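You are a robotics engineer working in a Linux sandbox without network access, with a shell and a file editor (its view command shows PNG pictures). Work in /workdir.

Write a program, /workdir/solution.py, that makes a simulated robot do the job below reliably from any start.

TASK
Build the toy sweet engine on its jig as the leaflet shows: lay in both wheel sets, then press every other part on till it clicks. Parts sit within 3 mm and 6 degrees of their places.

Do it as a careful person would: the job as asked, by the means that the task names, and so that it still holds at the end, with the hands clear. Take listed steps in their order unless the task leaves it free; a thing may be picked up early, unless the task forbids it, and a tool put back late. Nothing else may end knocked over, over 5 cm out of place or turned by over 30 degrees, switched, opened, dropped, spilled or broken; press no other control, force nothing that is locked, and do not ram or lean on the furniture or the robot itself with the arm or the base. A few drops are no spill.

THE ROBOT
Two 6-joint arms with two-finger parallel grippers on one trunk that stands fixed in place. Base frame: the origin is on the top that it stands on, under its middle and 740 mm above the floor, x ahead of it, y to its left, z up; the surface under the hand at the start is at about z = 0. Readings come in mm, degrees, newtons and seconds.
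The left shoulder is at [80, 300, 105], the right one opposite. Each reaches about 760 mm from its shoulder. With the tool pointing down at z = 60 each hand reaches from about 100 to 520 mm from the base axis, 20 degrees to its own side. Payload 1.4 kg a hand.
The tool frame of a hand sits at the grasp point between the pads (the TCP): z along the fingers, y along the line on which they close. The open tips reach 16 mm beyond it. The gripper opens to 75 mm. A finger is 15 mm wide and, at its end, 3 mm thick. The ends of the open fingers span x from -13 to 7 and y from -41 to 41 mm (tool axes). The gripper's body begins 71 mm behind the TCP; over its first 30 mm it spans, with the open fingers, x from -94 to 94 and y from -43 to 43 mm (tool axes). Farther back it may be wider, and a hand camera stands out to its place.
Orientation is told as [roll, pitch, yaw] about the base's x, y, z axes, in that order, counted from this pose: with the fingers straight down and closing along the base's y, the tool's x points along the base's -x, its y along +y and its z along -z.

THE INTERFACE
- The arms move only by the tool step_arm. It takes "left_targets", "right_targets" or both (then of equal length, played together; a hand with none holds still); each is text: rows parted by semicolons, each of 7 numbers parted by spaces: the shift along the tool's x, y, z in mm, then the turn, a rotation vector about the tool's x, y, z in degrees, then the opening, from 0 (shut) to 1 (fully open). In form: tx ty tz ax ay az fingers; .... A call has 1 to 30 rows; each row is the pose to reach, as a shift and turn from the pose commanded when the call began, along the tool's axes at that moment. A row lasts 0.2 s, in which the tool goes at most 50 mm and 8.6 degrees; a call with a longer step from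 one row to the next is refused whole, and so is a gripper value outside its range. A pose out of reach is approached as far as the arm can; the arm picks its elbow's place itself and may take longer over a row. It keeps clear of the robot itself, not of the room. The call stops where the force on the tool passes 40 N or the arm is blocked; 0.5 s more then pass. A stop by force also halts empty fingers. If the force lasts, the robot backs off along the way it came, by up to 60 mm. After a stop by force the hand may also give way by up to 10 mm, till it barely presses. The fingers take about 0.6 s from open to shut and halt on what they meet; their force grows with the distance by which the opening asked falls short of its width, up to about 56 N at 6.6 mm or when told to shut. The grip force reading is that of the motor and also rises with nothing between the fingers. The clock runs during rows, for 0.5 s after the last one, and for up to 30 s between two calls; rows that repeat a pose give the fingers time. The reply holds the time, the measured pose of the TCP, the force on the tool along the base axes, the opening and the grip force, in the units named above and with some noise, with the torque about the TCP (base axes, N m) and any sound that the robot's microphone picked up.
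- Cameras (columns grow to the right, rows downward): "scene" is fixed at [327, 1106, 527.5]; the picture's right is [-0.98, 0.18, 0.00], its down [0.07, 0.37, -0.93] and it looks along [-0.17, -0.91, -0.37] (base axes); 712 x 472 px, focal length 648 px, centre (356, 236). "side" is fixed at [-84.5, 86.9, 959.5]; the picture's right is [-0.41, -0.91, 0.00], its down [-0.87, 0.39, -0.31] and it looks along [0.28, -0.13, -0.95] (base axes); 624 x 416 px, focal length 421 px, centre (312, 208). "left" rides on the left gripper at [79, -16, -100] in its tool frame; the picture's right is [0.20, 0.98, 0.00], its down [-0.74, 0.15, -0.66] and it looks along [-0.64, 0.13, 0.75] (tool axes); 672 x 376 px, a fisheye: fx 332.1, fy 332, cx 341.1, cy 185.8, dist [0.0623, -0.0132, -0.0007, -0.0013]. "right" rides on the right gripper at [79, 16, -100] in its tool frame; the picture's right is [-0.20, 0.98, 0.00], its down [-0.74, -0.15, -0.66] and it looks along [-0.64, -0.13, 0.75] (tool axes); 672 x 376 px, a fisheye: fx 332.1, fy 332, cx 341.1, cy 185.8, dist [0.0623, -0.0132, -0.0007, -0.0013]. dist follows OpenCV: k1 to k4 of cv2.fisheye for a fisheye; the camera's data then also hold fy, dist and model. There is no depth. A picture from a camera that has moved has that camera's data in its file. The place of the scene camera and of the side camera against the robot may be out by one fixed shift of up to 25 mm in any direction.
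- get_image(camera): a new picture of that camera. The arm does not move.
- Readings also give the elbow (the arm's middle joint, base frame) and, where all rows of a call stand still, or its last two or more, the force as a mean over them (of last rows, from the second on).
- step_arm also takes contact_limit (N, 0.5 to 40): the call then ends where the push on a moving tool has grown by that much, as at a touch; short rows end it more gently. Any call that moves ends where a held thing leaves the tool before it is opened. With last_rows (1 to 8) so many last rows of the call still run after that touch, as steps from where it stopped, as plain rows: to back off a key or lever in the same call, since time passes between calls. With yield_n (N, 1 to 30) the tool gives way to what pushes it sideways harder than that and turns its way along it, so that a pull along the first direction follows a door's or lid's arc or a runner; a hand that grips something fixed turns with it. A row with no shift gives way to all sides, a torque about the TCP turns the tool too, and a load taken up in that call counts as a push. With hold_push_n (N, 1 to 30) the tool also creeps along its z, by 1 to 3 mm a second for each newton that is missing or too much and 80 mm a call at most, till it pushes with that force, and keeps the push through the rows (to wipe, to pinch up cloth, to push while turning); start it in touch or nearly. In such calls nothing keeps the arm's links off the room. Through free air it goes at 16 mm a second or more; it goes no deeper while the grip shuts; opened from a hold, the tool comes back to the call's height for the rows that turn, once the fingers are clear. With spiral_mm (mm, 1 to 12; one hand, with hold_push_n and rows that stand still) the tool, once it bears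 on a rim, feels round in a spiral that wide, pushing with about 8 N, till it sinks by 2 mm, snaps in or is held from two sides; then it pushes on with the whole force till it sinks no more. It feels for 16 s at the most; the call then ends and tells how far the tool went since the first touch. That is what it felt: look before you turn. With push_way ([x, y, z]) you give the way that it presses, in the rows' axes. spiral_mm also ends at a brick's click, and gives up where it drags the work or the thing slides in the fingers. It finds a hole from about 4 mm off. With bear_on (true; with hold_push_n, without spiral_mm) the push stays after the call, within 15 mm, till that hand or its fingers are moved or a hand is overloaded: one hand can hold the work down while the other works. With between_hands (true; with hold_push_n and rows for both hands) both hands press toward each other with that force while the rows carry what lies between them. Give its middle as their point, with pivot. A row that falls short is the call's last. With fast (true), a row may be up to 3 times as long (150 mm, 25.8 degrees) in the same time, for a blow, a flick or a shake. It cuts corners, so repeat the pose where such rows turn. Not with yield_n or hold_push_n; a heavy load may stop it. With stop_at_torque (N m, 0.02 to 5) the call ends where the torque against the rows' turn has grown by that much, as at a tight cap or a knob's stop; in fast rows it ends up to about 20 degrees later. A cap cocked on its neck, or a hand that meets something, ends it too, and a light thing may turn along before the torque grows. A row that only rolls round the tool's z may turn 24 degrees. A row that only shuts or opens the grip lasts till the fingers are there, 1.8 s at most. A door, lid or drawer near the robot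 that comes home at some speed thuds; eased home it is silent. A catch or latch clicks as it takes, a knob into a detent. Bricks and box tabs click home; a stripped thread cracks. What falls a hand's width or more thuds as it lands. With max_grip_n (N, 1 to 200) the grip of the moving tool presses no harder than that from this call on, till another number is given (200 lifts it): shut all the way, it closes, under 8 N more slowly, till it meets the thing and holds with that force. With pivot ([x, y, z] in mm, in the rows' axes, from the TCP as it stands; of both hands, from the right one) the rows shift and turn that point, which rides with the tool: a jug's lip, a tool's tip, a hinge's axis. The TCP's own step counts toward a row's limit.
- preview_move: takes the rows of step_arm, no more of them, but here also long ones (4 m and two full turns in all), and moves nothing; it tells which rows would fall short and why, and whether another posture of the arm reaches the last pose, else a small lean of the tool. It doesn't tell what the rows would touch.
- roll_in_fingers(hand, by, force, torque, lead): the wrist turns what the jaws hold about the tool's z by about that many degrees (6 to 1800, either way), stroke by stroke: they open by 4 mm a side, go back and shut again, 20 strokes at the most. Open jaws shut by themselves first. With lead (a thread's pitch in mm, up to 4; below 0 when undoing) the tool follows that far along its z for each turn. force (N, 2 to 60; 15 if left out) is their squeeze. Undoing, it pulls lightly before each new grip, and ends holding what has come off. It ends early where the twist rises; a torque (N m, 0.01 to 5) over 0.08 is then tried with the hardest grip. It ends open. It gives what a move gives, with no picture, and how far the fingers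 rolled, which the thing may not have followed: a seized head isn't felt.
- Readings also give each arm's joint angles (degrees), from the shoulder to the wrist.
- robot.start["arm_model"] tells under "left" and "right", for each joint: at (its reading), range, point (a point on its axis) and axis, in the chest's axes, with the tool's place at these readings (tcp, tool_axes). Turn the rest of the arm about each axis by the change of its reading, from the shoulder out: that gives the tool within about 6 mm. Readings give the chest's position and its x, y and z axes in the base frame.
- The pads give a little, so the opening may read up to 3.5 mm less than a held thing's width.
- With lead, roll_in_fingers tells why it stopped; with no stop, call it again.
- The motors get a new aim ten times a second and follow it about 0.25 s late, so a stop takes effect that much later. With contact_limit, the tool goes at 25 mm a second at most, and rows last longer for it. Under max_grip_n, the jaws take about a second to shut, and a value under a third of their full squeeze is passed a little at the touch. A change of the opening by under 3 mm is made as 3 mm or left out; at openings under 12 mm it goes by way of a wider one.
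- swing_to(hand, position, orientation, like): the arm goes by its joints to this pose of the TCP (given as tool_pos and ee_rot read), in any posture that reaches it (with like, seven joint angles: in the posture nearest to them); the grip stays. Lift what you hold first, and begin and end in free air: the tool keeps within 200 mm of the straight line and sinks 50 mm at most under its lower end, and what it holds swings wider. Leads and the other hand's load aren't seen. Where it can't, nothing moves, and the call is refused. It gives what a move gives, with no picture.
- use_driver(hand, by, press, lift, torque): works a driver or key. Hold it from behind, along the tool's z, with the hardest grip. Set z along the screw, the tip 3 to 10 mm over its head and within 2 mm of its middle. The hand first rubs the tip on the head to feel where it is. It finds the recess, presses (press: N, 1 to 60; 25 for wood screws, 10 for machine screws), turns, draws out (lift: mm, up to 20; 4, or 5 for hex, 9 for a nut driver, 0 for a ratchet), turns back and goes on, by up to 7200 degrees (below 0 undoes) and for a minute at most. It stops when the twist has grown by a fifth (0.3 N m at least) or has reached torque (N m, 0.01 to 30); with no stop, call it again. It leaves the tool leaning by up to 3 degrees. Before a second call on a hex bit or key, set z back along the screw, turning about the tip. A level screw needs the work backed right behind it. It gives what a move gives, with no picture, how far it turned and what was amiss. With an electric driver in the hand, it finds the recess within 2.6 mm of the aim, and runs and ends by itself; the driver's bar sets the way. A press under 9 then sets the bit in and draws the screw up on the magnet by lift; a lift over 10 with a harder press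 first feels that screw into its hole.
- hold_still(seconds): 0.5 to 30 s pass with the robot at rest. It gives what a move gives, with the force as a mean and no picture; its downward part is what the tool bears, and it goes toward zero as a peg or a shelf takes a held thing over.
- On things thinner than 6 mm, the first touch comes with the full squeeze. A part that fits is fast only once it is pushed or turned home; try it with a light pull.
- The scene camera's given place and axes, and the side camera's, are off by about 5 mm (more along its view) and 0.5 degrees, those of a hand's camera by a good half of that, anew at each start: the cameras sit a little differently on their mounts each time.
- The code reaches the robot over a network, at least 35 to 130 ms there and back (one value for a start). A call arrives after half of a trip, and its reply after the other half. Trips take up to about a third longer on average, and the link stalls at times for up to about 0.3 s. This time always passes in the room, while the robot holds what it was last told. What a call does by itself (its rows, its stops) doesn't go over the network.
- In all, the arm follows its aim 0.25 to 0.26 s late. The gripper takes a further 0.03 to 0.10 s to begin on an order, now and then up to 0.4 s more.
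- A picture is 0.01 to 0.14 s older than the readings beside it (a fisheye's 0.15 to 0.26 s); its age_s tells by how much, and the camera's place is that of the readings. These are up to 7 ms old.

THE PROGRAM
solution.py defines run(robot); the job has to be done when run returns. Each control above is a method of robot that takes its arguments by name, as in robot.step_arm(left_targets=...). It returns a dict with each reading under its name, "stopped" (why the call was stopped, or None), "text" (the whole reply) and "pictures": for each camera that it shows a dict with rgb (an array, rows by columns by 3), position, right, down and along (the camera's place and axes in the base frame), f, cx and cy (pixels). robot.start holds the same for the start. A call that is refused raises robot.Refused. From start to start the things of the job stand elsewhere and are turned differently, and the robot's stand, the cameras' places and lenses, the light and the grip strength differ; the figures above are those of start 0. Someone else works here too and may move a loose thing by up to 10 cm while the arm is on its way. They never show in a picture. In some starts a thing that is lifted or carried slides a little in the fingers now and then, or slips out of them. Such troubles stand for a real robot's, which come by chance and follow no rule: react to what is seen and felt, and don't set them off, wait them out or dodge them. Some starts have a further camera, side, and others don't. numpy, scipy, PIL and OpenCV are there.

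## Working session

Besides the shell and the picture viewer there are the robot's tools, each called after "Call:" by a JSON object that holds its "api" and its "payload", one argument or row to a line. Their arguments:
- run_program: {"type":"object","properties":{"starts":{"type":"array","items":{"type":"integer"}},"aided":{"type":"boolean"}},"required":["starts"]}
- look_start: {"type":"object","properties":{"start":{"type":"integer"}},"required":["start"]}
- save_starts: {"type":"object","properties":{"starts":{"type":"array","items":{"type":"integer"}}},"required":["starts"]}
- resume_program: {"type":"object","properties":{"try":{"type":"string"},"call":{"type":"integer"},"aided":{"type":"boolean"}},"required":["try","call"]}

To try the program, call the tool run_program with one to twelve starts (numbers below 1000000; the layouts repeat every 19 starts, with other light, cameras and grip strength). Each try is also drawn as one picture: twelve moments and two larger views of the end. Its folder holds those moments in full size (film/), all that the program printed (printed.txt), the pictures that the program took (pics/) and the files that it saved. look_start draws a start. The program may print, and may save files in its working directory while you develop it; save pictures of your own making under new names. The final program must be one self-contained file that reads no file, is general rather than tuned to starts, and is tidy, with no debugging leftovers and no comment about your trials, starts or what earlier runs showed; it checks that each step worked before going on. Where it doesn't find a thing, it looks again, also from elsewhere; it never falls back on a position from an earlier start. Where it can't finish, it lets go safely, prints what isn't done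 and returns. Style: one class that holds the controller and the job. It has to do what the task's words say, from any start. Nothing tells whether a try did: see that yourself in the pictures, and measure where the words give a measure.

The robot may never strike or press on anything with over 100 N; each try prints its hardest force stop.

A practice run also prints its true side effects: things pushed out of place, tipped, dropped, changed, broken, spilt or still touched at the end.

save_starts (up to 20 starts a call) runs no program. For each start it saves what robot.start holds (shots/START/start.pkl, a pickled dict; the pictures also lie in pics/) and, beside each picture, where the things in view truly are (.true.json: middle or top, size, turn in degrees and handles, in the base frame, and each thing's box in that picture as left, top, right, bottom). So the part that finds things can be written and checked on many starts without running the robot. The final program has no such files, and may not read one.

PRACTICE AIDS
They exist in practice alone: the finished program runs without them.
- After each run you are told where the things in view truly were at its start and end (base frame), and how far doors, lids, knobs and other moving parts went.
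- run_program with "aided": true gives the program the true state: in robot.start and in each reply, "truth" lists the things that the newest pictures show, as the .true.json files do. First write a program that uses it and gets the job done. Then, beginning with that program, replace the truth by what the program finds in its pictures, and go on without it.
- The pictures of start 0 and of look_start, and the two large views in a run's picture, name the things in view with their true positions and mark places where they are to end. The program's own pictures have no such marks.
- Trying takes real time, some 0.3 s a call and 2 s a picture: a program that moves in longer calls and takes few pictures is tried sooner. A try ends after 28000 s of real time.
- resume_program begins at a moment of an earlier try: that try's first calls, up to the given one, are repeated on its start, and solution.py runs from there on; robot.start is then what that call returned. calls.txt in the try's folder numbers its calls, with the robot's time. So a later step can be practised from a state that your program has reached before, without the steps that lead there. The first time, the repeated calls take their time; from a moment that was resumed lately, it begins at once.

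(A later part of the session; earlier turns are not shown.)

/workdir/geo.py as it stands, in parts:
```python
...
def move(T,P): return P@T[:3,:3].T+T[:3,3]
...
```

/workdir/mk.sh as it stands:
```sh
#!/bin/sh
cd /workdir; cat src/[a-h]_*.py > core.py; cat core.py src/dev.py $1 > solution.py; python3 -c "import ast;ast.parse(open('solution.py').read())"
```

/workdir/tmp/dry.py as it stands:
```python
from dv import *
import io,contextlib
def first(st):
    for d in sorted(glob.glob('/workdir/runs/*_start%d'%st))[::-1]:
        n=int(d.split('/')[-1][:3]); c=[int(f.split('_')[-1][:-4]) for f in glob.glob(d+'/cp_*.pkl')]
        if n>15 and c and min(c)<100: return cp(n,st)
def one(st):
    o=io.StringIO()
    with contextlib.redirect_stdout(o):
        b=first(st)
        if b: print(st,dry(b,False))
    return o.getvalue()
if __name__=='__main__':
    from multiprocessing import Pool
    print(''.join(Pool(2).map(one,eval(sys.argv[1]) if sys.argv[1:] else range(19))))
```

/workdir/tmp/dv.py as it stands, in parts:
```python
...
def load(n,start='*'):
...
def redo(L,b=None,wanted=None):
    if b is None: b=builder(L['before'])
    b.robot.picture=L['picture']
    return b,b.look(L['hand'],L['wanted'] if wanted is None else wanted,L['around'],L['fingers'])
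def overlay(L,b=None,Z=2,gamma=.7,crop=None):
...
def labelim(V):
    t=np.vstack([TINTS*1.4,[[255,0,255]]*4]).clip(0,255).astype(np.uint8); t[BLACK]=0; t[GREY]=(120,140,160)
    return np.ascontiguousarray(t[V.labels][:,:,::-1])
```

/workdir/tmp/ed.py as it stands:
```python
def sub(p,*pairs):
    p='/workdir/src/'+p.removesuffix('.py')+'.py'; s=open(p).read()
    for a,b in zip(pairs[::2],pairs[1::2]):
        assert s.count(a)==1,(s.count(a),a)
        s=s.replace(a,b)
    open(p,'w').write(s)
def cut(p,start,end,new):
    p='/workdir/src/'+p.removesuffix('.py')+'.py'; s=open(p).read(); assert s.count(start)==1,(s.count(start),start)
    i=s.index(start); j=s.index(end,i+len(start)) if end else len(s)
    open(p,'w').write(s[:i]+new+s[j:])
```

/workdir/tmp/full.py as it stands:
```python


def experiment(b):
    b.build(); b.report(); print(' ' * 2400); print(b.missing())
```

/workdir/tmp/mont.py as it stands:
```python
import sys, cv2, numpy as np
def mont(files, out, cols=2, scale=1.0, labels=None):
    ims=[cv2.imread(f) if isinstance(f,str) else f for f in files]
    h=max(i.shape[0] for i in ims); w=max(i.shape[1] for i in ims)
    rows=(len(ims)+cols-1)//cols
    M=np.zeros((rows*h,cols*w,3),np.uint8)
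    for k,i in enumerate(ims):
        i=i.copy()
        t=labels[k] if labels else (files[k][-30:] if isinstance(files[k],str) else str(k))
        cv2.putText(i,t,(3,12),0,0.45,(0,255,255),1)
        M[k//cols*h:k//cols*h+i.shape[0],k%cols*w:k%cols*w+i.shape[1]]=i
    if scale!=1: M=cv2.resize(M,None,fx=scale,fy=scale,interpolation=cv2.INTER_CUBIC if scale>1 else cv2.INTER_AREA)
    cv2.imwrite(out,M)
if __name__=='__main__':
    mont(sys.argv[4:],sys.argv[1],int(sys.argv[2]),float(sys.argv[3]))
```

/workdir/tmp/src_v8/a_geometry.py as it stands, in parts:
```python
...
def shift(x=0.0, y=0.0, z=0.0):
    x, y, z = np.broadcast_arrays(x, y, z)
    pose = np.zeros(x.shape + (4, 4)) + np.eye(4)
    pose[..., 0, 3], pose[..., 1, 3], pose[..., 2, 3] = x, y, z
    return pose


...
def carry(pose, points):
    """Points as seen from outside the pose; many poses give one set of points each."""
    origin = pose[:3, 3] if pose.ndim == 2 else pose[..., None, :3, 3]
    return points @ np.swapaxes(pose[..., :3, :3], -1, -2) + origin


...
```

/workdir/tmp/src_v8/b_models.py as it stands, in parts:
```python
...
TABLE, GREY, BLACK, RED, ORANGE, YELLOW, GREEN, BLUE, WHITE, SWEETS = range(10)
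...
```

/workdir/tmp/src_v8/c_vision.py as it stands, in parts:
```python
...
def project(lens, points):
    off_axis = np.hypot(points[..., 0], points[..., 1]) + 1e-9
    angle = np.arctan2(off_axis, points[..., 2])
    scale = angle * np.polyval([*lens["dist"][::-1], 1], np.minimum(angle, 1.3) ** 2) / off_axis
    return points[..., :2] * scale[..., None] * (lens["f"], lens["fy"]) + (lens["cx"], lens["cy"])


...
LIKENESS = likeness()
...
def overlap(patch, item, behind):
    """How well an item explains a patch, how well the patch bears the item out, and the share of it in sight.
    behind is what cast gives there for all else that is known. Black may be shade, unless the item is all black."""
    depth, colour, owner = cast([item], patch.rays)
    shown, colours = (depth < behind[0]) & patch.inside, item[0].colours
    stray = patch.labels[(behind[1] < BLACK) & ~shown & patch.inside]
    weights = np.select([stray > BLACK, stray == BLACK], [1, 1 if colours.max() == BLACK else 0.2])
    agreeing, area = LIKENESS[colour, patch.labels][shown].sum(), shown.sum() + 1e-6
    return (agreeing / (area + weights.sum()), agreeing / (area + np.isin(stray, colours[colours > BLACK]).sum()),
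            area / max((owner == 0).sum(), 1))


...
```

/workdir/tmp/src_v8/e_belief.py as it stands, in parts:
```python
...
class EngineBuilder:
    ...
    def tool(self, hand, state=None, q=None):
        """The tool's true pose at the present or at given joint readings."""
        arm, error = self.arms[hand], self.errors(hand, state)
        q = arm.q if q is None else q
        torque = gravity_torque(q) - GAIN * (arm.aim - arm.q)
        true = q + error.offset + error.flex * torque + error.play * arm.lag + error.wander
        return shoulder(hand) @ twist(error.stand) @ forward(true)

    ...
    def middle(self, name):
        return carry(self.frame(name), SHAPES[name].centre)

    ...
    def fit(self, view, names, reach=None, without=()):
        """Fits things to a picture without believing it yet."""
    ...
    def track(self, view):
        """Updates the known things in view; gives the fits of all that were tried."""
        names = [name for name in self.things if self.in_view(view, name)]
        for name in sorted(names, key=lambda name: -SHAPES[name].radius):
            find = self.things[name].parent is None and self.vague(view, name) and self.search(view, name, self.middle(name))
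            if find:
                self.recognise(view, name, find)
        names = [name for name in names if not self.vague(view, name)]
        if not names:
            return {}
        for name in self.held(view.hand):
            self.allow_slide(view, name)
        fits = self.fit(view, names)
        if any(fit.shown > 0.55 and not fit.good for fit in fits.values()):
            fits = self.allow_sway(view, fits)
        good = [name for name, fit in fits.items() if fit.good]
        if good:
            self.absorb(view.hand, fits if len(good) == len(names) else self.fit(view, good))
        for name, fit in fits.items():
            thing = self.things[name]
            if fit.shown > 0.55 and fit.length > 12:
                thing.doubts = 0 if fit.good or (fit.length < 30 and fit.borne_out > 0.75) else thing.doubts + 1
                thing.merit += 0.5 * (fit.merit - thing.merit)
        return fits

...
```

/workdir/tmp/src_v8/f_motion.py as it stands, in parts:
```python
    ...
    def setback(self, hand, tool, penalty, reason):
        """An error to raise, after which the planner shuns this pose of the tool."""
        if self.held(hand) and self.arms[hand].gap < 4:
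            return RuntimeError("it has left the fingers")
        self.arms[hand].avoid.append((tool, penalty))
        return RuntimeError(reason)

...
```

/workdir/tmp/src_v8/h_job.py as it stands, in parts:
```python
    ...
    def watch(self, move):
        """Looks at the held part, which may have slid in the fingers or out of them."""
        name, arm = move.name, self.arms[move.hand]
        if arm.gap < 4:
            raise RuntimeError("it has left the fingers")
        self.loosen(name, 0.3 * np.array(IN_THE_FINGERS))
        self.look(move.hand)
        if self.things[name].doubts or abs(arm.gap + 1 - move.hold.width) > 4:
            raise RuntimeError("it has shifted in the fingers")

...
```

Call:
{"api": "run_program", "payload": {
  "starts": [5,6,8,10,12,13,17,18],
  "aided": true
}}

```text
start 5: the program ran to its end; ended at 4276 s after 2878 calls; force stops 0; side effects: none; picture: runs/026_start5/film.png
truly, at the start (base frame, mm): wheel set middle [139.0, 111.0, 14.0], turned -118.0 degrees; wheel set middle [218.0, 205.0, 14.0], turned -65.0 degrees; engine deck middle [417.0, -98.0, 8.0], turned 92.0 degrees; sweet-filled boiler middle [283.0, -83.0, 15.0], turned -17.0 degrees; engine cab middle [249.0, -253.0, 16.0], turned 16.0 degrees; cab roof middle [127.0, -169.0, 7.0], turned 139.0 degrees; coal bunker middle [376.0, 56.0, 11.0], turned 82.0 degrees; engine chimney middle [276.0, -141.0, 9.0], turned 60.0 degrees; steam dome middle [404.0, 211.0, 8.0], turned -127.0 degrees; hopper lid middle [430.0, 350.0, 15.0], turned -90.0 degrees; straw magazine middle [284.0, 311.0, 32.0], turned 0.0 degrees; spill pan middle [295.0, 386.0, 9.0], turned 0.0 degrees; filling nozzle middle [417.0, 465.0, 20.0], turned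 -90.0 degrees; filling nozzle middle [371.0, 465.0, 20.0], turned -90.0 degrees; filling nozzle middle [325.0, 465.0, 20.0], turned -90.0 degrees; nozzle drying block middle [325.0, 465.0, 12.0], turned 0.0 degrees
truly, at the end (base frame, mm): wheel set middle [237.0, 81.0, 21.0], turned -91.0 degrees; wheel set middle [237.0, 1.0, 21.0], turned -90.0 degrees; engine deck middle [238.0, 41.0, 36.0], turned -91.0 degrees; sweet-filled boiler middle [238.0, 72.0, 60.0], turned -91.0 degrees; engine cab middle [237.0, 16.0, 63.0], turned 89.0 degrees; cab roof middle [237.0, 16.0, 90.0], turned -92.0 degrees; coal bunker middle [236.0, -15.0, 51.0], turned -92.0 degrees; engine chimney middle [238.0, 93.0, 90.0], turned -21.0 degrees; steam dome middle [631.0, 277.0, 8.0], turned -92.0 degrees; straw magazine middle [284.0, 311.0, 32.0], turned 0.0 degrees; filling nozzle middle [233.0, 466.0, 20.0], turned -90.0 degrees; filling nozzle middle [279.0, 466.0, 20.0], turned -90.0 degrees; spill pan middle [295.0, 386.0, 9.0], turned 0.0 degrees; filling nozzle middle [325.0, 465.0, 20.0], turned -90.0 degrees; nozzle drying block middle [325.0, 465.0, 12.0], turned 0.0 degrees; filling nozzle middle [371.0, 465.0, 20.0], turned -90.0 degrees
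                                                                                                                                                                                                                                                                                                                                                                                                                                                                                                                                                                                                                                                                                                                                                                                                                                                                                                                                                                                                                                                                                                                                                                                                                                                                                                                                                                                                                                                                                                                                                                                                                                                                                                                                                                                                                                                                                                                                                                                                                                                                                                                                                                                                                                                                                                                                                                                                                                                                                   
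['dome']
calls 2878 pictures 701 real 3563s cpu 547s
NOTES [] ['#280 stopped in row 1 (left hand): the held t']

start 6: the program ran to its end; ended at 2637 s after 1653 calls; force stops 0; side effects: none; picture: runs/026_start6/film.png
truly, at the start (base frame, mm): wheel set middle [337.0, 123.0, 14.0], turned -107.0 degrees; wheel set middle [246.0, 221.0, 14.0], turned -86.0 degrees; engine deck middle [379.0, 13.0, 8.0], turned -72.0 degrees; sweet-filled boiler middle [265.0, -194.0, 15.0], turned 21.0 degrees; engine cab middle [266.0, -113.0, 16.0], turned 180.0 degrees; cab roof middle [109.0, 26.0, 7.0], turned 131.0 degrees; coal bunker middle [389.0, -285.0, 11.0], turned -78.0 degrees; engine chimney middle [122.0, -174.0, 9.0], turned -112.0 degrees; steam dome middle [408.0, 183.0, 8.0], turned -125.0 degrees; hopper lid middle [396.0, 343.0, 15.0], turned -85.0 degrees; straw magazine middle [255.0, 290.0, 32.0], turned 5.0 degrees; filling nozzle middle [372.0, 456.0, 20.0], turned -85.0 degrees; spill pan middle [258.0, 365.0, 9.0], turned 5.0 degrees; filling nozzle middle [326.0, 452.0, 20.0], turned -85.0 degrees; filling nozzle middle [280.0, 448.0, 20.0], turned -85.0 degrees; nozzle drying block middle [280.0, 448.0, 12.0], turned 5.0 degrees
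truly, at the end (base frame, mm): wheel set middle [232.0, 57.0, 21.0], turned -85.0 degrees; wheel set middle [240.0, -24.0, 21.0], turned -85.0 degrees; engine deck middle [235.0, 16.0, 36.0], turned -84.0 degrees; sweet-filled boiler middle [232.0, 47.0, 60.0], turned -85.0 degrees; engine cab middle [237.0, -8.0, 63.0], turned 95.0 degrees; cab roof middle [237.0, -8.0, 90.0], turned -84.0 degrees; coal bunker middle [240.0, -39.0, 51.0], turned 95.0 degrees; engine chimney middle [-49.0, 166.0, 9.0], turned -118.0 degrees; steam dome middle [408.0, 183.0, 8.0], turned -125.0 degrees; straw magazine middle [255.0, 290.0, 32.0], turned 5.0 degrees; filling nozzle middle [235.0, 443.0, 20.0], turned -85.0 degrees; filling nozzle middle [280.0, 448.0, 20.0], turned -85.0 degrees; filling nozzle middle [189.0, 439.0, 20.0], turned -85.0 degrees; spill pan middle [258.0, 365.0, 9.0], turned 5.0 degrees; filling nozzle middle [326.0, 452.0, 20.0], turned -85.0 degrees; nozzle drying block middle [280.0, 448.0, 12.0], turned 5.0 degrees
8 0.15 0.31 0.17 0.23]
                                                                                                                                                                                                                                                                                                                                                                                                                                                                                                                                                                                                                                                                                                                                                                                                                                                                                                                                                                                                                                                                                                                                                                                                                                                                                                                                                                             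                                                                                                                                                                                                                                                                                                                                                                                                                                                                                                                                                                                                                                                                                                                                                                                                                                                                                                                                                                                                                                                                                                                   
['chimney', 'dome']
calls 1653 pictures 432 real 2314s cpu 387s
NOTES [] []

start 8: the program ran to its end; ended at 1779 s after 1247 calls; force stops 0; side effects: none; picture: runs/026_start8/film.png
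truly, at the start (base frame, mm): wheel set middle [230.0, 135.0, 14.0], turned -69.0 degrees; wheel set middle [361.0, 44.0, 14.0], turned -76.0 degrees; engine deck middle [108.0, -52.0, 8.0], turned 109.0 degrees; sweet-filled boiler middle [334.0, -243.0, 15.0], turned 7.0 degrees; engine cab middle [151.0, 122.0, 16.0], turned -172.0 degrees; cab roof middle [391.0, -357.0, 7.0], turned 131.0 degrees; coal bunker middle [337.0, -121.0, 11.0], turned -133.0 degrees; engine chimney middle [232.0, -245.0, 9.0], turned 121.0 degrees; steam dome middle [121.0, -168.0, 8.0], turned -65.0 degrees; hopper lid middle [414.0, 257.0, 15.0], turned -88.0 degrees; filling nozzle middle [396.0, 371.0, 20.0], turned -88.0 degrees; filling nozzle middle [350.0, 370.0, 20.0], turned -88.0 degrees; filling nozzle middle [304.0, 368.0, 20.0], turned -88.0 degrees; nozzle drying block middle [304.0, 368.0, 12.0], turned 2.0 degrees; spill pan middle [277.0, 287.0, 9.0], turned 2.0 degrees; straw magazine middle [270.0, 211.0, 32.0], turned 2.0 degrees
truly, at the end (base frame, mm): wheel set middle [237.0, -100.0, 21.0], turned -88.0 degrees; wheel set middle [234.0, -21.0, 21.0], turned -88.0 degrees; engine deck middle [236.0, -60.0, 36.0], turned -88.0 degrees; sweet-filled boiler middle [235.0, -29.0, 60.0], turned -88.0 degrees; engine cab middle [237.0, -85.0, 63.0], turned 93.0 degrees; cab roof middle [237.0, -85.0, 90.0], turned 93.0 degrees; coal bunker middle [239.0, -116.0, 51.0], turned 93.0 degrees; engine chimney middle [234.0, -8.0, 90.0], turned -160.0 degrees; steam dome middle [235.0, -40.0, 86.0], turned 149.0 degrees; filling nozzle middle [258.0, 366.0, 20.0], turned -88.0 degrees; filling nozzle middle [212.0, 364.0, 20.0], turned -88.0 degrees; filling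 nozzle middle [304.0, 368.0, 20.0], turned -88.0 degrees; filling nozzle middle [350.0, 370.0, 20.0], turned -88.0 degrees; nozzle drying block middle [304.0, 368.0, 12.0], turned 2.0 degrees; spill pan middle [277.0, 287.0, 9.0], turned 2.0 degrees; straw magazine middle [270.0, 211.0, 32.0], turned 2.0 degrees
]] stic [0.44 0.08 0.14 0.19 0.24 0.2 ]
                                                                                                                                                                                                                                                                                                                                                                                                                                                                                                                                                                                                                                                                                                                                                                                                                                                                                                                                                                                                                                                                                                                                                                                                                                                                                                                                                                                                                                                                                                                                                                                                                                                                                                                                                                                                                                                                                                                                                                                                                                                                                                                             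                                                                                                                                                                                                                                                                                                                                                                   
[]
calls 1247 pictures 331 real 1628s cpu 249s
NOTES [] []

start 10: the program ran to its end; ended at 1360 s after 987 calls; force stops 0; side effects: none; picture: runs/026_start10/film.png
truly, at the start (base frame, mm): wheel set middle [339.0, 29.0, 14.0], turned -75.0 degrees; wheel set middle [315.0, 151.0, 14.0], turned -68.0 degrees; engine deck middle [123.0, -108.0, 8.0], turned -115.0 degrees; sweet-filled boiler middle [332.0, -126.0, 15.0], turned -178.0 degrees; engine cab middle [254.0, -176.0, 16.0], turned 52.0 degrees; cab roof middle [231.0, -377.0, 7.0], turned -119.0 degrees; coal bunker middle [408.0, -144.0, 11.0], turned 94.0 degrees; engine chimney middle [375.0, -52.0, 9.0], turned 116.0 degrees; steam dome middle [399.0, 206.0, 8.0], turned -153.0 degrees; hopper lid middle [399.0, 320.0, 15.0], turned -83.0 degrees; filling nozzle middle [372.0, 432.0, 20.0], turned -83.0 degrees; straw magazine middle [260.0, 262.0, 32.0], turned 7.0 degrees; filling nozzle middle [326.0, 426.0, 20.0], turned -83.0 degrees; spill pan middle [261.0, 338.0, 9.0], turned 7.0 degrees; filling nozzle middle [281.0, 421.0, 20.0], turned -83.0 degrees; nozzle drying block middle [281.0, 421.0, 12.0], turned 7.0 degrees
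truly, at the end (base frame, mm): wheel set middle [244.0, 28.0, 21.0], turned -83.0 degrees; wheel set middle [254.0, -51.0, 21.0], turned -83.0 degrees; engine deck middle [249.0, -12.0, 36.0], turned -83.0 degrees; sweet-filled boiler middle [245.0, 19.0, 60.0], turned -83.0 degrees; engine cab middle [252.0, -37.0, 63.0], turned 97.0 degrees; cab roof middle [252.0, -37.0, 90.0], turned 98.0 degrees; coal bunker middle [255.0, -67.0, 51.0], turned -83.0 degrees; engine chimney middle [243.0, 40.0, 90.0], turned -10.0 degrees; steam dome middle [246.0, 8.0, 86.0], turned -101.0 degrees; filling nozzle middle [326.0, 426.0, 20.0], turned -83.0 degrees; straw magazine middle [260.0, 262.0, 32.0], turned 7.0 degrees; spill pan middle [261.0, 338.0, 9.0], turned 7.0 degrees; nozzle drying block middle [281.0, 421.0, 12.0], turned 7.0 degrees; hopper lid middle [399.0, 320.0, 15.0], turned -83.0 degrees; engine chassis middle [248.0, -5.0, 24.0], turned -83.0 degrees
7]] stic [0.4  0.28 0.23 0.08 0.42 0.23]
                                                                                                                                                                                                                                                                                                                                                                                                                                                                                                                                                                                                                                                                                                                                                                                                                                                                                                                                                                                                                                                                                                                                                                                                                                                                                                                                                                                                                                 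                                                                                                                                                                                                                                                                                                                                                                                                                                                                                                                                                                                                                                                                                                                                                                                                                                                                                                                                                                                                                                                               
[]
calls 987 pictures 257 real 1299s cpu 177s
NOTES [] []

start 12: the program ran to its end; ended at 1122 s after 755 calls; force stops 0; side effects: none; picture: runs/026_start12/film.png
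truly, at the start (base frame, mm): wheel set middle [189.0, 221.0, 14.0], turned -83.0 degrees; wheel set middle [371.0, 170.0, 14.0], turned -63.0 degrees; engine deck middle [326.0, -51.0, 8.0], turned -65.0 degrees; sweet-filled boiler middle [133.0, -54.0, 15.0], turned 152.0 degrees; engine cab middle [183.0, -193.0, 16.0], turned -163.0 degrees; cab roof middle [84.0, -141.0, 7.0], turned -146.0 degrees; coal bunker middle [178.0, 166.0, 11.0], turned -16.0 degrees; engine chimney middle [302.0, 176.0, 9.0], turned 11.0 degrees; steam dome middle [372.0, 92.0, 8.0], turned -88.0 degrees; straw magazine middle [331.0, 285.0, 32.0], turned -11.0 degrees; spill pan middle [355.0, 357.0, 9.0], turned -11.0 degrees; hopper lid middle [481.0, 297.0, 15.0], turned -101.0 degrees; filling nozzle middle [445.0, 421.0, 20.0], turned -101.0 degrees; filling nozzle middle [400.0, 430.0, 20.0], turned -101.0 degrees; nozzle drying block middle [400.0, 430.0, 12.0], turned -11.0 degrees; filling nozzle middle [355.0, 438.0, 20.0], turned -101.0 degrees
truly, at the end (base frame, mm): wheel set middle [244.0, 68.0, 21.0], turned -101.0 degrees; wheel set middle [229.0, -11.0, 21.0], turned -102.0 degrees; engine deck middle [236.0, 29.0, 36.0], turned -100.0 degrees; sweet-filled boiler middle [241.0, 59.0, 60.0], turned -101.0 degrees; engine cab middle [231.0, 4.0, 63.0], turned -100.0 degrees; cab roof middle [84.0, -141.0, 7.0], turned -146.0 degrees; coal bunker middle [349.0, -31.0, 13.0], turned -106.0 degrees; engine chimney middle [302.0, 176.0, 9.0], turned 11.0 degrees; steam dome middle [372.0, 92.0, 8.0], turned -88.0 degrees; filling nozzle middle [310.0, 447.0, 20.0], turned -101.0 degrees; straw magazine middle [331.0, 285.0, 32.0], turned -11.0 degrees; filling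 nozzle middle [355.0, 438.0, 20.0], turned -101.0 degrees; spill pan middle [355.0, 357.0, 9.0], turned -11.0 degrees; filling nozzle middle [400.0, 430.0, 20.0], turned -101.0 degrees; nozzle drying block middle [400.0, 430.0, 12.0], turned -11.0 degrees; hopper lid middle [481.0, 297.0, 15.0], turned -101.0 degrees
0.3 ]
                                                                                                                                                                                                                                                                                                                                                                                                                                                                                                                                                                                                                                                                                                                                                                                                                                                                                                                                                                                                                                                                                                                                                                                                                                                                                                                                                                                                                                                                                                                                                                                                                                                                                                                                                                                                                                                                                                                                                                                                                                                                                                                                                          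                                                                                                                                                                                                                                                                                                                                      
['bunker', 'roof', 'chimney', 'dome']
calls 755 pictures 201 real 1027s cpu 153s
NOTES [] []

start 13: the program ran to its end; ended at 1840 s after 1267 calls; force stops 0; side effects: none; picture: runs/026_start13/film.png
truly, at the start (base frame, mm): wheel set middle [139.0, -97.0, 14.0], turned -62.0 degrees; wheel set middle [193.0, -4.0, 14.0], turned -48.0 degrees; engine deck middle [329.0, 63.0, 8.0], turned 9.0 degrees; sweet-filled boiler middle [400.0, -415.0, 15.0], turned -92.0 degrees; engine cab middle [108.0, -454.0, 16.0], turned -92.0 degrees; cab roof middle [198.0, -277.0, 7.0], turned 177.0 degrees; coal bunker middle [317.0, -316.0, 11.0], turned 119.0 degrees; engine chimney middle [391.0, -215.0, 9.0], turned -67.0 degrees; steam dome middle [139.0, -214.0, 8.0], turned -37.0 degrees; filling nozzle middle [394.0, 284.0, 20.0], turned -82.0 degrees; filling nozzle middle [348.0, 278.0, 20.0], turned -82.0 degrees; filling nozzle middle [303.0, 271.0, 20.0], turned -82.0 degrees; leaflet middle [524.0, -228.0, 133.0], turned -82.0 degrees; nozzle drying block middle [303.0, 271.0, 12.0], turned 8.0 degrees; hopper lid middle [423.0, 172.0, 15.0], turned -82.0 degrees; filling nozzle middle [257.0, 265.0, 20.0], turned -82.0 degrees
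truly, at the end (base frame, mm): wheel set middle [272.0, -122.0, 21.0], turned -82.0 degrees; wheel set middle [283.0, -200.0, 21.0], turned -82.0 degrees; engine deck middle [278.0, -161.0, 36.0], turned -82.0 degrees; sweet-filled boiler middle [274.0, -131.0, 60.0], turned -82.0 degrees; engine cab middle [282.0, -186.0, 63.0], turned -81.0 degrees; cab roof middle [282.0, -186.0, 90.0], turned -81.0 degrees; coal bunker middle [286.0, -217.0, 51.0], turned 99.0 degrees; engine chimney middle [271.0, -110.0, 90.0], turned -161.0 degrees; steam dome middle [276.0, -141.0, 86.0], turned 46.0 degrees; filling nozzle middle [257.0, 265.0, 20.0], turned -82.0 degrees; filling nozzle middle [212.0, 258.0, 20.0], turned -82.0 degrees; filling nozzle middle [303.0, 271.0, 20.0], turned -82.0 degrees; filling nozzle middle [348.0, 278.0, 20.0], turned -82.0 degrees; nozzle drying block middle [303.0, 271.0, 12.0], turned 8.0 degrees; filling nozzle middle [394.0, 284.0, 20.0], turned -82.0 degrees; powder stirrer middle [366.0, 452.0, 12.0], turned -82.0 degrees
]] stic [0.4  0.12 0.15 0.24 0.41 0.41]
                                                                                                                                                                                                                                                                                                                                                                                                                                                                                                                                                                                                                                                                                                                                                                                                                                                                                                                                                                                                                                                                                                                                                                                                                                                                                                                                   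                                                                                                                                                                                                                                                                                                                                                                                                                                                                                                                                                                                                                                                                                                                                                                                                                                                                                                                                                                                                                                                                                                                                                             
[]
calls 1267 pictures 343 real 1705s cpu 228s
NOTES [] []

start 17: the program ran to its end; ended at 1957 s after 1364 calls; force stops 0; side effects: none; picture: runs/026_start17/film.png
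truly, at the start (base frame, mm): wheel set middle [138.0, 144.0, 14.0], turned -106.0 degrees; wheel set middle [198.0, 249.0, 14.0], turned -100.0 degrees; engine deck middle [318.0, 22.0, 8.0], turned -89.0 degrees; sweet-filled boiler middle [216.0, -295.0, 15.0], turned 68.0 degrees; engine cab middle [377.0, 78.0, 16.0], turned 97.0 degrees; cab roof middle [277.0, -127.0, 7.0], turned 13.0 degrees; coal bunker middle [356.0, -146.0, 11.0], turned -38.0 degrees; engine chimney middle [304.0, -213.0, 9.0], turned 140.0 degrees; steam dome middle [309.0, 180.0, 8.0], turned 6.0 degrees; hopper lid middle [387.0, 365.0, 15.0], turned -84.0 degrees; straw magazine middle [247.0, 310.0, 32.0], turned 6.0 degrees; spill pan middle [250.0, 386.0, 9.0], turned 6.0 degrees; filling nozzle middle [363.0, 478.0, 20.0], turned -84.0 degrees; filling nozzle middle [317.0, 473.0, 20.0], turned -84.0 degrees; filling nozzle middle [271.0, 469.0, 20.0], turned -84.0 degrees; nozzle drying block middle [271.0, 469.0, 12.0], turned 6.0 degrees
truly, at the end (base frame, mm): wheel set middle [225.0, 77.0, 21.0], turned 96.0 degrees; wheel set middle [234.0, -2.0, 21.0], turned -83.0 degrees; engine deck middle [229.0, 38.0, 36.0], turned -84.0 degrees; sweet-filled boiler middle [226.0, 68.0, 60.0], turned -85.0 degrees; engine cab middle [231.0, 13.0, 63.0], turned 95.0 degrees; cab roof middle [231.0, 13.0, 90.0], turned 95.0 degrees; coal bunker middle [234.0, -18.0, 51.0], turned 96.0 degrees; engine chimney middle [224.0, 89.0, 90.0], turned -1.0 degrees; steam dome middle [227.0, 57.0, 86.0], turned 50.0 degrees; straw magazine middle [247.0, 310.0, 32.0], turned 6.0 degrees; filling nozzle middle [226.0, 464.0, 20.0], turned -84.0 degrees; spill pan middle [250.0, 386.0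, 9.0], turned 6.0 degrees; filling nozzle middle [180.0, 460.0, 20.0], turned -84.0 degrees; filling nozzle middle [317.0, 473.0, 20.0], turned -84.0 degrees; nozzle drying block middle [271.0, 469.0, 12.0], turned 6.0 degrees; filling nozzle middle [363.0, 478.0, 20.0], turned -84.0 degrees
]] stic [0.29 0.25 0.24 0.33 0.26 0.35]
                                                                                                                                                                                                                                                                                                                                                                                                                                                                                                                                                                                                                                                                                                                                                                                                                                                                                                                                                                                                                                                                                                                                                                                                                                                                                                                                                                                                                                                                                                                                                                                                                                                                                                                                                                                                                                                                                                                                                                                                                                                                                                                                                  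                                                                                                                                                                                                                                                                                                                                              
[]
calls 1364 pictures 349 real 1835s cpu 279s
NOTES [] []

start 18: the program ran to its end; ended at 1427 s after 1137 calls; force stops 0; side effects: none; picture: runs/026_start18/film.png
truly, at the start (base frame, mm): wheel set middle [121.0, 161.0, 14.0], turned -74.0 degrees; wheel set middle [275.0, 197.0, 14.0], turned -86.0 degrees; engine deck middle [380.0, -36.0, 8.0], turned 120.0 degrees; sweet-filled boiler middle [116.0, 55.0, 15.0], turned 9.0 degrees; engine cab middle [181.0, -127.0, 16.0], turned -24.0 degrees; cab roof middle [328.0, -194.0, 7.0], turned 12.0 degrees; coal bunker middle [396.0, 133.0, 11.0], turned 171.0 degrees; engine chimney middle [311.0, 88.0, 9.0], turned 149.0 degrees; steam dome middle [271.0, -232.0, 8.0], turned -159.0 degrees; hopper lid middle [422.0, 369.0, 15.0], turned -86.0 degrees; straw magazine middle [280.0, 319.0, 32.0], turned 4.0 degrees; spill pan middle [285.0, 395.0, 9.0], turned 4.0 degrees; filling nozzle middle [401.0, 483.0, 20.0], turned -86.0 degrees; filling nozzle middle [355.0, 480.0, 20.0], turned -86.0 degrees; filling nozzle middle [309.0, 477.0, 20.0], turned -86.0 degrees; nozzle drying block middle [309.0, 477.0, 12.0], turned 4.0 degrees
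truly, at the end (base frame, mm): wheel set middle [252.0, 87.0, 21.0], turned -86.0 degrees; wheel set middle [256.0, 7.0, 21.0], turned 95.0 degrees; engine deck middle [382.0, -87.0, 8.0], turned -164.0 degrees; sweet-filled boiler middle [116.0, 55.0, 15.0], turned 9.0 degrees; engine cab middle [181.0, -127.0, 16.0], turned -24.0 degrees; cab roof middle [328.0, -194.0, 7.0], turned 12.0 degrees; coal bunker middle [396.0, 133.0, 11.0], turned 171.0 degrees; engine chimney middle [302.0, 121.0, 9.0], turned 168.0 degrees; steam dome middle [271.0, -232.0, 8.0], turned -159.0 degrees; straw magazine middle [280.0, 319.0, 32.0], turned 4.0 degrees; filling nozzle middle [217.0, 470.0, 20.0], turned -86.0 degrees; spill pan middle [285.0, 395.0, 9.0], turned 4.0 degrees; nozzle drying block middle [309.0, 477.0, 12.0], turned 4.0 degrees; filling nozzle middle [355.0, 480.0, 20.0], turned -86.0 degrees; hopper lid middle [422.0, 369.0, 15.0], turned -86.0 degrees; engine chassis middle [253.0, 54.0, 24.0], turned -87.0 degrees
                                                                                                                                                                                                                                                                                                                                                                                                                                                                                                                                                                                                                                                                                                                                                                                                                                                                                                                                                                                                                                                                                                                                                                                                                                                                                                                                                                                                         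                                                                                                                                                                                                                                                                                                                                                                                                                                                                                                                                                                                                                                                                                                                                                                                                                                                                                                                                                                                                                                                                   
['deck', 'boiler', 'cab', 'bunker', 'roof', 'chimney', 'dome']
calls 1137 pictures 297 real 1451s cpu 183s
NOTES [] []
```

```bash
cd /workdir && cat > tmp/dr.py <<'EOF'
import re,sys,glob
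for st in sys.argv[2:]:
    L=open(glob.glob('/workdir/runs/%03d_start%s/printed.txt'%(int(sys.argv[1]),st))[0]).read().split('\n'); on=False; o=''
    for i,l in enumerate(L):
        if 'MISHAP' in l and 'DROPPED' in l: on=True; o+='\n '+l.split('MISHAP ')[1].split(':')[0]+':'; k=0
        elif not on: continue
        elif 'SEATED' in l: on=False; o+=' OK'
        elif 'PERCH' in l:
            k+=1; m=re.match(r'   PERCH #(\d+) .*? (\d) (None|\((\w+), (?:np.float64\()?([\d.]+))',l)
            if k<8: o+=' #%s:%s'%(m[1],'-' if m[3]=='None' else 'f'+m[4][0]+'/'+m[5])+(re.sub(r'\.0|,','',L[i+1][L[i+1].index(' ['):]) if k==1 and 'TRUE' in L[i+1] else '')
        elif l.startswith('  PLAN'):
            t='N' if l.endswith('None') else 'p'
            if not o.endswith(' '+t): o+=' '+t
        elif 'SHOVE ' in l: o+=' shove'
        elif ' put True' in l: o+=' put'
        elif re.match(r'[a-z ]+: ',l) and 'DROPPED' not in l and k<8: o+=' <'+l.split(': ')[1][3:22]+'>'
    print(st,o)
EOF
python3 tmp/dr.py 26 5 6 8 10 12 13 17 18
```

```text
5 
 #281 boiler: #293:f2/0.7 [347 62 15] -119 80 p put p put p OK
 #741 roof: #755:- [62 142 7] 3 180 #770:- #783:- #797:- p put p put p OK
 #1059 chimney: #1075:- [456 132 14] 50 180 #1090:- #1104:- #1119:- N #1218:f2/0.67 N shove #1245:f2/0.84 N #1268:f2/0.82 p < fingers do not get> p put p put p OK
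 #1616 dome: #1630:- [631 277 8] -92 90 #1645:- #1659:- #1674:- <is nowhere to be se> #1846:- #1861:- #1875:- N shove N shove N shove
6 
 #235 boiler: #250:f1/0.74 [135 -10 15] -167 80 p <is not where it was> #273:f1/0.8 p put p put p OK
 #584 bunker: #599:- [283 -329 16] 140 90 #613:- #624:- #637:- p put p OK
 #949 chimney: #964:- [-49 166 9] -118 80 #977:- #990:- #1003:- N #1106:f1/0.51 N shove #1123:- #1126:- N shove N shove N shove N shove N shove N shove
8 
 #291 boiler: #303:f2/0.7 [388 -49 15] 48 80 p put p OK
 #535 bunker: #551:- [467 42 13] -165 0 #564:- #578:- #591:- p <lies otherwise than> p put p OK
 #797 roof: #810:f0/0.85 [214 -219 7] 95 0 p OK
 #991 dome: #1003:- [10 -105 8] -167 90 #1017:- #1031:- #1045:- p put p put p OK
10 
 #257 boiler: p OK
 #481 roof: #494:f0/0.91 [387 -41 7] 109 0 p OK
 #619 chimney: #635:f1/0.89 [306 124 9] -174 80 p put p put p OK
 #777 dome: #789:- [64 -11 10] 103 0 #802:- #812:- #827:- p put p OK
12 
 #180 deck: #195:f0/0.75 [179 27 12] -99 12 N #213:f0/0.73 N shove #241:f0/0.78 N #259:f0/0.75 N shove #277:f0/0.91 p OK
 #583 bunker: #595:f1/0.67 [295 -56 11] 55 90 p <is not where it was> #622:f1/0.8 p <is not where it was> #652:f1/0.78 p <is not where it was> #671:f1/0.85 p <is not where it was> #701:f1/0.8 p put p put
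13 
 #158 rear wheels: #169:fN/0.64 [271 -123 21] -82 34 N #187:fN/0.62 N shove #208:f0/0.63 p OK
 #381 boiler: #393:fN/0.71 [332 50 15] 0 80 N #416:fN/0.74 p put p put p OK
 #594 cab: #605:f1/0.72 [383 -200 16] -110 90 N #624:f1/0.69 N shove #643:f1/0.7 N #661:f1/0.78 N shove #682:f1/0.72 N #701:f1/0.81 N shove #729:f1/0.81 p put p put p OK
 #1072 chimney: #1084:f1/0.66 [416 -243 9] -33 81 N #1104:f1/0.76 N shove #1123:f1/0.81 p put p OK
17 
 #191 deck: #203:fN/0.87 [242 57 42] -83 3 N #221:fN/0.84 N shove #250:f0/0.81 N #268:f0/0.83 N shove #297:f0/0.75 p OK
 #510 cab: #523:fN/0.77 [416 15 16] 99 90 p put p <re is no room to se> p put p OK
 #777 roof: #788:f2/0.88 p put p put p put p OK
 #1083 dome: #1095:- [-3 99 8] -6 90 #1109:- #1122:- #1136:- p < arm is held up> p < way there is barre> p put p put p OK
18 
 #154 rear wheels: #166:f0/0.68 [250 86 21] -86 11 p OK
 #231 deck: #247:f0/0.58 [172 72 8] -92 180 p <is not where it was> #273:f0/0.77 N #291:f0/0.58 N shove #312:fN/0.88 p put p <does not go home> p <does not go home> p put p <does not go home> p <does not go home>
```

```bash
cd /workdir && sed -n '/PERCH #595/,/PERCH #671/p' runs/026_start12/printed.txt | grep -v -E "checkpoint|preview" | sed -E 's/ (deck|boile|cab|jig|chass|rear |front|chimn|dome|roof):[0-9.()]+//g' | cut -c1-150 | head -44
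```

```text
   PERCH #595 bunker 3 (1, np.float64(0.67), array([295.2, -54.5,  10.3]), array([0.57, 0.82, 0.  ]))
      TRUE coal bunker [295.0, -56.0, 11.0] 55.0 90
  PLAN bunker face 1 1.6s ('left', 'w', 32, 'tilt 50', 'pick tilt 40', 'to face', 0, array([169., 198.,   2.]), 'cost 12.3')
  look 162 #601 l 0.6s bunke:0.63 | new []
  look 163 #603 l 0.6s bunke:0.58 | new []
   settle [-3.49  2.63 -4.03  0.78  1.11 -0.13] -> [ 0.12  0.12 -1.19  0.01  0.15 -0.08] in 1
  look 164 #606 l 0.6s bunke:0.40 | new []
   MISHAP #606 bunker: it is not where it was
      TRUE coal bunker [295.0, -56.0, 11.0] 55.0 90
bunker: it is not where it was
   FIND bunker
  look 165 #615 r 0.6s bunke:0.91 | new ['bunker']
  look 166 #618 r 0.3s bunke:0.74 | new []
  look 167 #622 r 0.6s bunke:0.78 | new []
   PERCH #622 bunker 3 (1, np.float64(0.8), array([294.9, -54.7,  10.3]), array([ 0.57,  0.82, -0.  ]))
      TRUE coal bunker [295.0, -56.0, 11.0] 55.0 90
  PLAN bunker face 1 1.6s ('left', 'w', 32, 'tilt 50', 'pick tilt 40', 'to face', 0, array([169., 198.,   2.]), 'cost 14.5')
  look 168 #632 l 0.6s bunke:0.61 | new []
  look 169 #634 l 0.7s bunke:0.59 | new []
  look 170 #636 l 0.6s bunke:0.40 | new []
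   MISHAP #636 bunker: it is not where it was
      TRUE coal bunker [295.0, -56.0, 11.0] 55.0 90
bunker: it is not where it was
   FIND bunker
  look 171 #645 r 0.5s bunke:0.93 | new ['bunker']
  look 172 #648 r 0.3s bunke:0.74 | new []
  look 173 #652 r 0.6s bunke:0.75 | new []
   PERCH #652 bunker 3 (1, np.float64(0.78), array([295. , -54.7,  10.3]), array([0.57, 0.82, 0.  ]))
      TRUE coal bunker [295.0, -56.0, 11.0] 55.0 90
  PLAN bunker face 1 1.6s ('right', 'w', 26, 'tilt 90', 'pick tilt 15', 'to face', 1, array([ 307., -157.,   10.]), 'cost 14.8')
  look 174 #657 r 0.7s bunke:0.43 | new []
  look 175 #659 r 0.7s bunke:0.41 | new []
   MISHAP #659 bunker: it is not where it was
      TRUE coal bunker [295.0, -56.0, 11.0] 55.0 90
bunker: it is not where it was
   FIND bunker
  look 176 #664 r 0.6s bunke:0.92 | new ['bunker']
  look 177 #667 r 0.6s bunke:0.76 | new []
  look 178 #671 r 0.4s bunke:0.86 | new []
   PERCH #671 bunker 3 (1, np.float64(0.85), array([295. , -54.9,  10.2]), array([ 0.57,  0.82, -0.  ]))
```

```bash
cd /workdir && cat > tmp/g.py <<'EOF'
from dv import *
G=load(26,12); ims=[]
for n in (606,657,659):
    L=G['at'][n]; b,V=redo(L); f=V.fits['bunker']; print(n,'found %.2f borne %.2f shown %.2f len %.0f'%(f.found,f.borne_out,f.shown,f.length))
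    u,v=project(V.lens,carry(V.eye,b.middle('bunker'))).astype(int); c=(u-75,max(v-70,0),u+75,max(v-70,0)+140)
    ims+=[overlay(L,Z=2,crop=c),cv2.resize(labelim(V)[c[1]:c[3],c[0]:c[2]],None,fx=2,fy=2,interpolation=0)]
mont(ims[::2]+ims[1::2],'/workdir/tmp/a.png',3,1)
EOF
python3 tmp/g.py
```

```text
606 found 0.27 borne 0.76 shown 1.00 len 242
657 found 0.48 borne 0.63 shown 1.00 len 138
659 found 0.50 borne 0.58 shown 1.00 len 149
```

View /workdir/tmp/a.png

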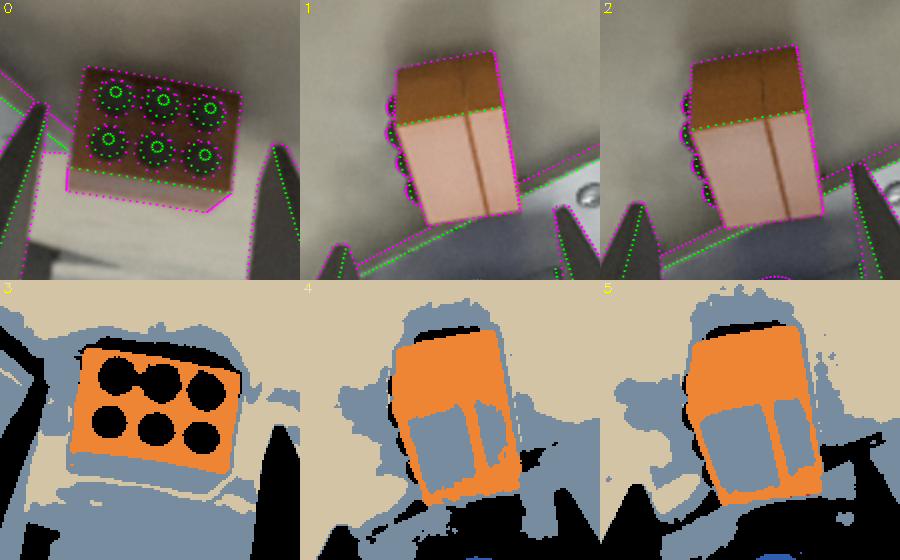

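```bash
cd /workdir/tmp && cat > p.py <<'EOF'
from ed import *
sub('c_vision','''Black may be shade, unless the item is all black."""''','''Black may be shade, unless the item is all black;
    grey may be glare."""''',
'''    agreeing, area = LIKENESS[colour, patch.labels][shown].sum(), shown.sum() + 1e-6
    return (agreeing / (area + weights.sum()), agreeing / (area + np.isin(stray, colours[colours > BLACK]).sum()),
''','''    agreeing, area = LIKENESS[colour, patch.labels][shown], shown.sum() + 1e-6
    possible = np.maximum(agreeing, 0.35 * (patch.labels[shown] == GREY))
    return (agreeing.sum() / (area + weights.sum()), possible.sum() / (area + np.isin(stray, colours[colours > BLACK]).sum()),
''')
sub('e_belief','''                thing.doubts = 0 if fit.good or (fit.length < 30 and fit.borne_out > 0.75) else thing.doubts + 1
''','''                likely = (fit.length < 30 and fit.borne_out > 0.75) or (thing.parent is None and fit.presence > 0.34)
                thing.doubts = 0 if fit.good or likely else thing.doubts + 1
''')
sub('h_job','''            raise RuntimeError("it has shifted in the fingers")''','''            raise self.setback(move.hand, shift(z=-15) @ self.tool(move.hand), 1.5, "it has shifted in the fingers")''')
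EOF
python3 p.py && cd .. && ./mk.sh tmp/full.py && python3 tmp/g.py; sed -n '/PERCH #250/,/PERCH #273/p' runs/026_start6/printed.txt | grep -E "look|PLAN|PERCH" | sed -E 's/ (deck|bunke|cab|jig|chass|rear |front|chimn|dome|roof):[0-9.()]+//g' | cut -c1-130; sed -n '/#510 cab/,/PERCH #523/p' runs/026_start17/printed.txt | grep -E "look|PERCH" | sed -E 's/ (deck|bunke|boile|jig|chass|rear |front|chimn|dome|roof):[0-9.()]+//g' | cut -c1-130
```

```text
606 found 0.27 borne 0.83 shown 1.00 len 242
657 found 0.48 borne 0.74 shown 1.00 len 138
659 found 0.50 borne 0.71 shown 1.00 len 149
   PERCH #250 boiler 3 (1, np.float64(0.74), array([135. , -10.9,  15.1]), array([-0.23,  0.96,  0.17]))
  PLAN boiler face 1 1.0s ('left', 'w', 70, 'tilt 40', 'pick tilt 40', 'to face', 0, array([180., 199.,   0.]), 'cost 9.0')
  look 71 #255 l 0.9s boile:0.68 | new []
  look 72 #257 l 0.7s boile:0.01 | new []
  look 73 #265 r 0.7s boile:0.83 | new ['boiler']
  look 74 #269 r 0.7s boile:0.83 | new []
  look 75 #273 r 0.6s boile:0.81 | new []
   PERCH #273 boiler 3 (1, np.float64(0.8), array([ 77.3, -76.2,  15. ]), array([-0.32,  0.93,  0.17]))
  look 130 #515 l 0.4s | new []
  look 131 #519 l 0.3s | new []
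  look 132 #523 l 0.3s | new []
   PERCH #523 cab 3 (None, np.float64(0.77), array([415.9,  14.2,  15.9]), array([-0.99, -0.16,  0.01]))
```

```bash
cd /workdir && OMP_NUM_THREADS=1 python3 tmp/dry.py "[1,9]" && rm -rf tmp/src_v9 && cp -r src tmp/src_v9 && cp core.py solution.py && cp core.py tmp/sol_v9.py; awk '{ if (length($0)>135) print FILENAME": "FNR": "length($0) }' solution.py; python3 -m pyflakes solution.py 2>&1 | head -3; grep -n -i -E "start [0-9]|trial|debug|truth|pickle|open\(" solution.py; wc -l solution.py
```

```text
1 [1, 1, 1, 3, 2, 3, 3, 3, 3]
9 [1, 1, 2, 2, 3, 2, 3, 2, 2]

solution.py: 292: 137
solution.py: 330: 137
solution.py: 667: 138
solution.py: 1008: 139
solution.py: 1151: 137
solution.py: 1478: 136
solution.py: 1479: 138
python3.13: No module named pyflakes
1846 solution.py
```

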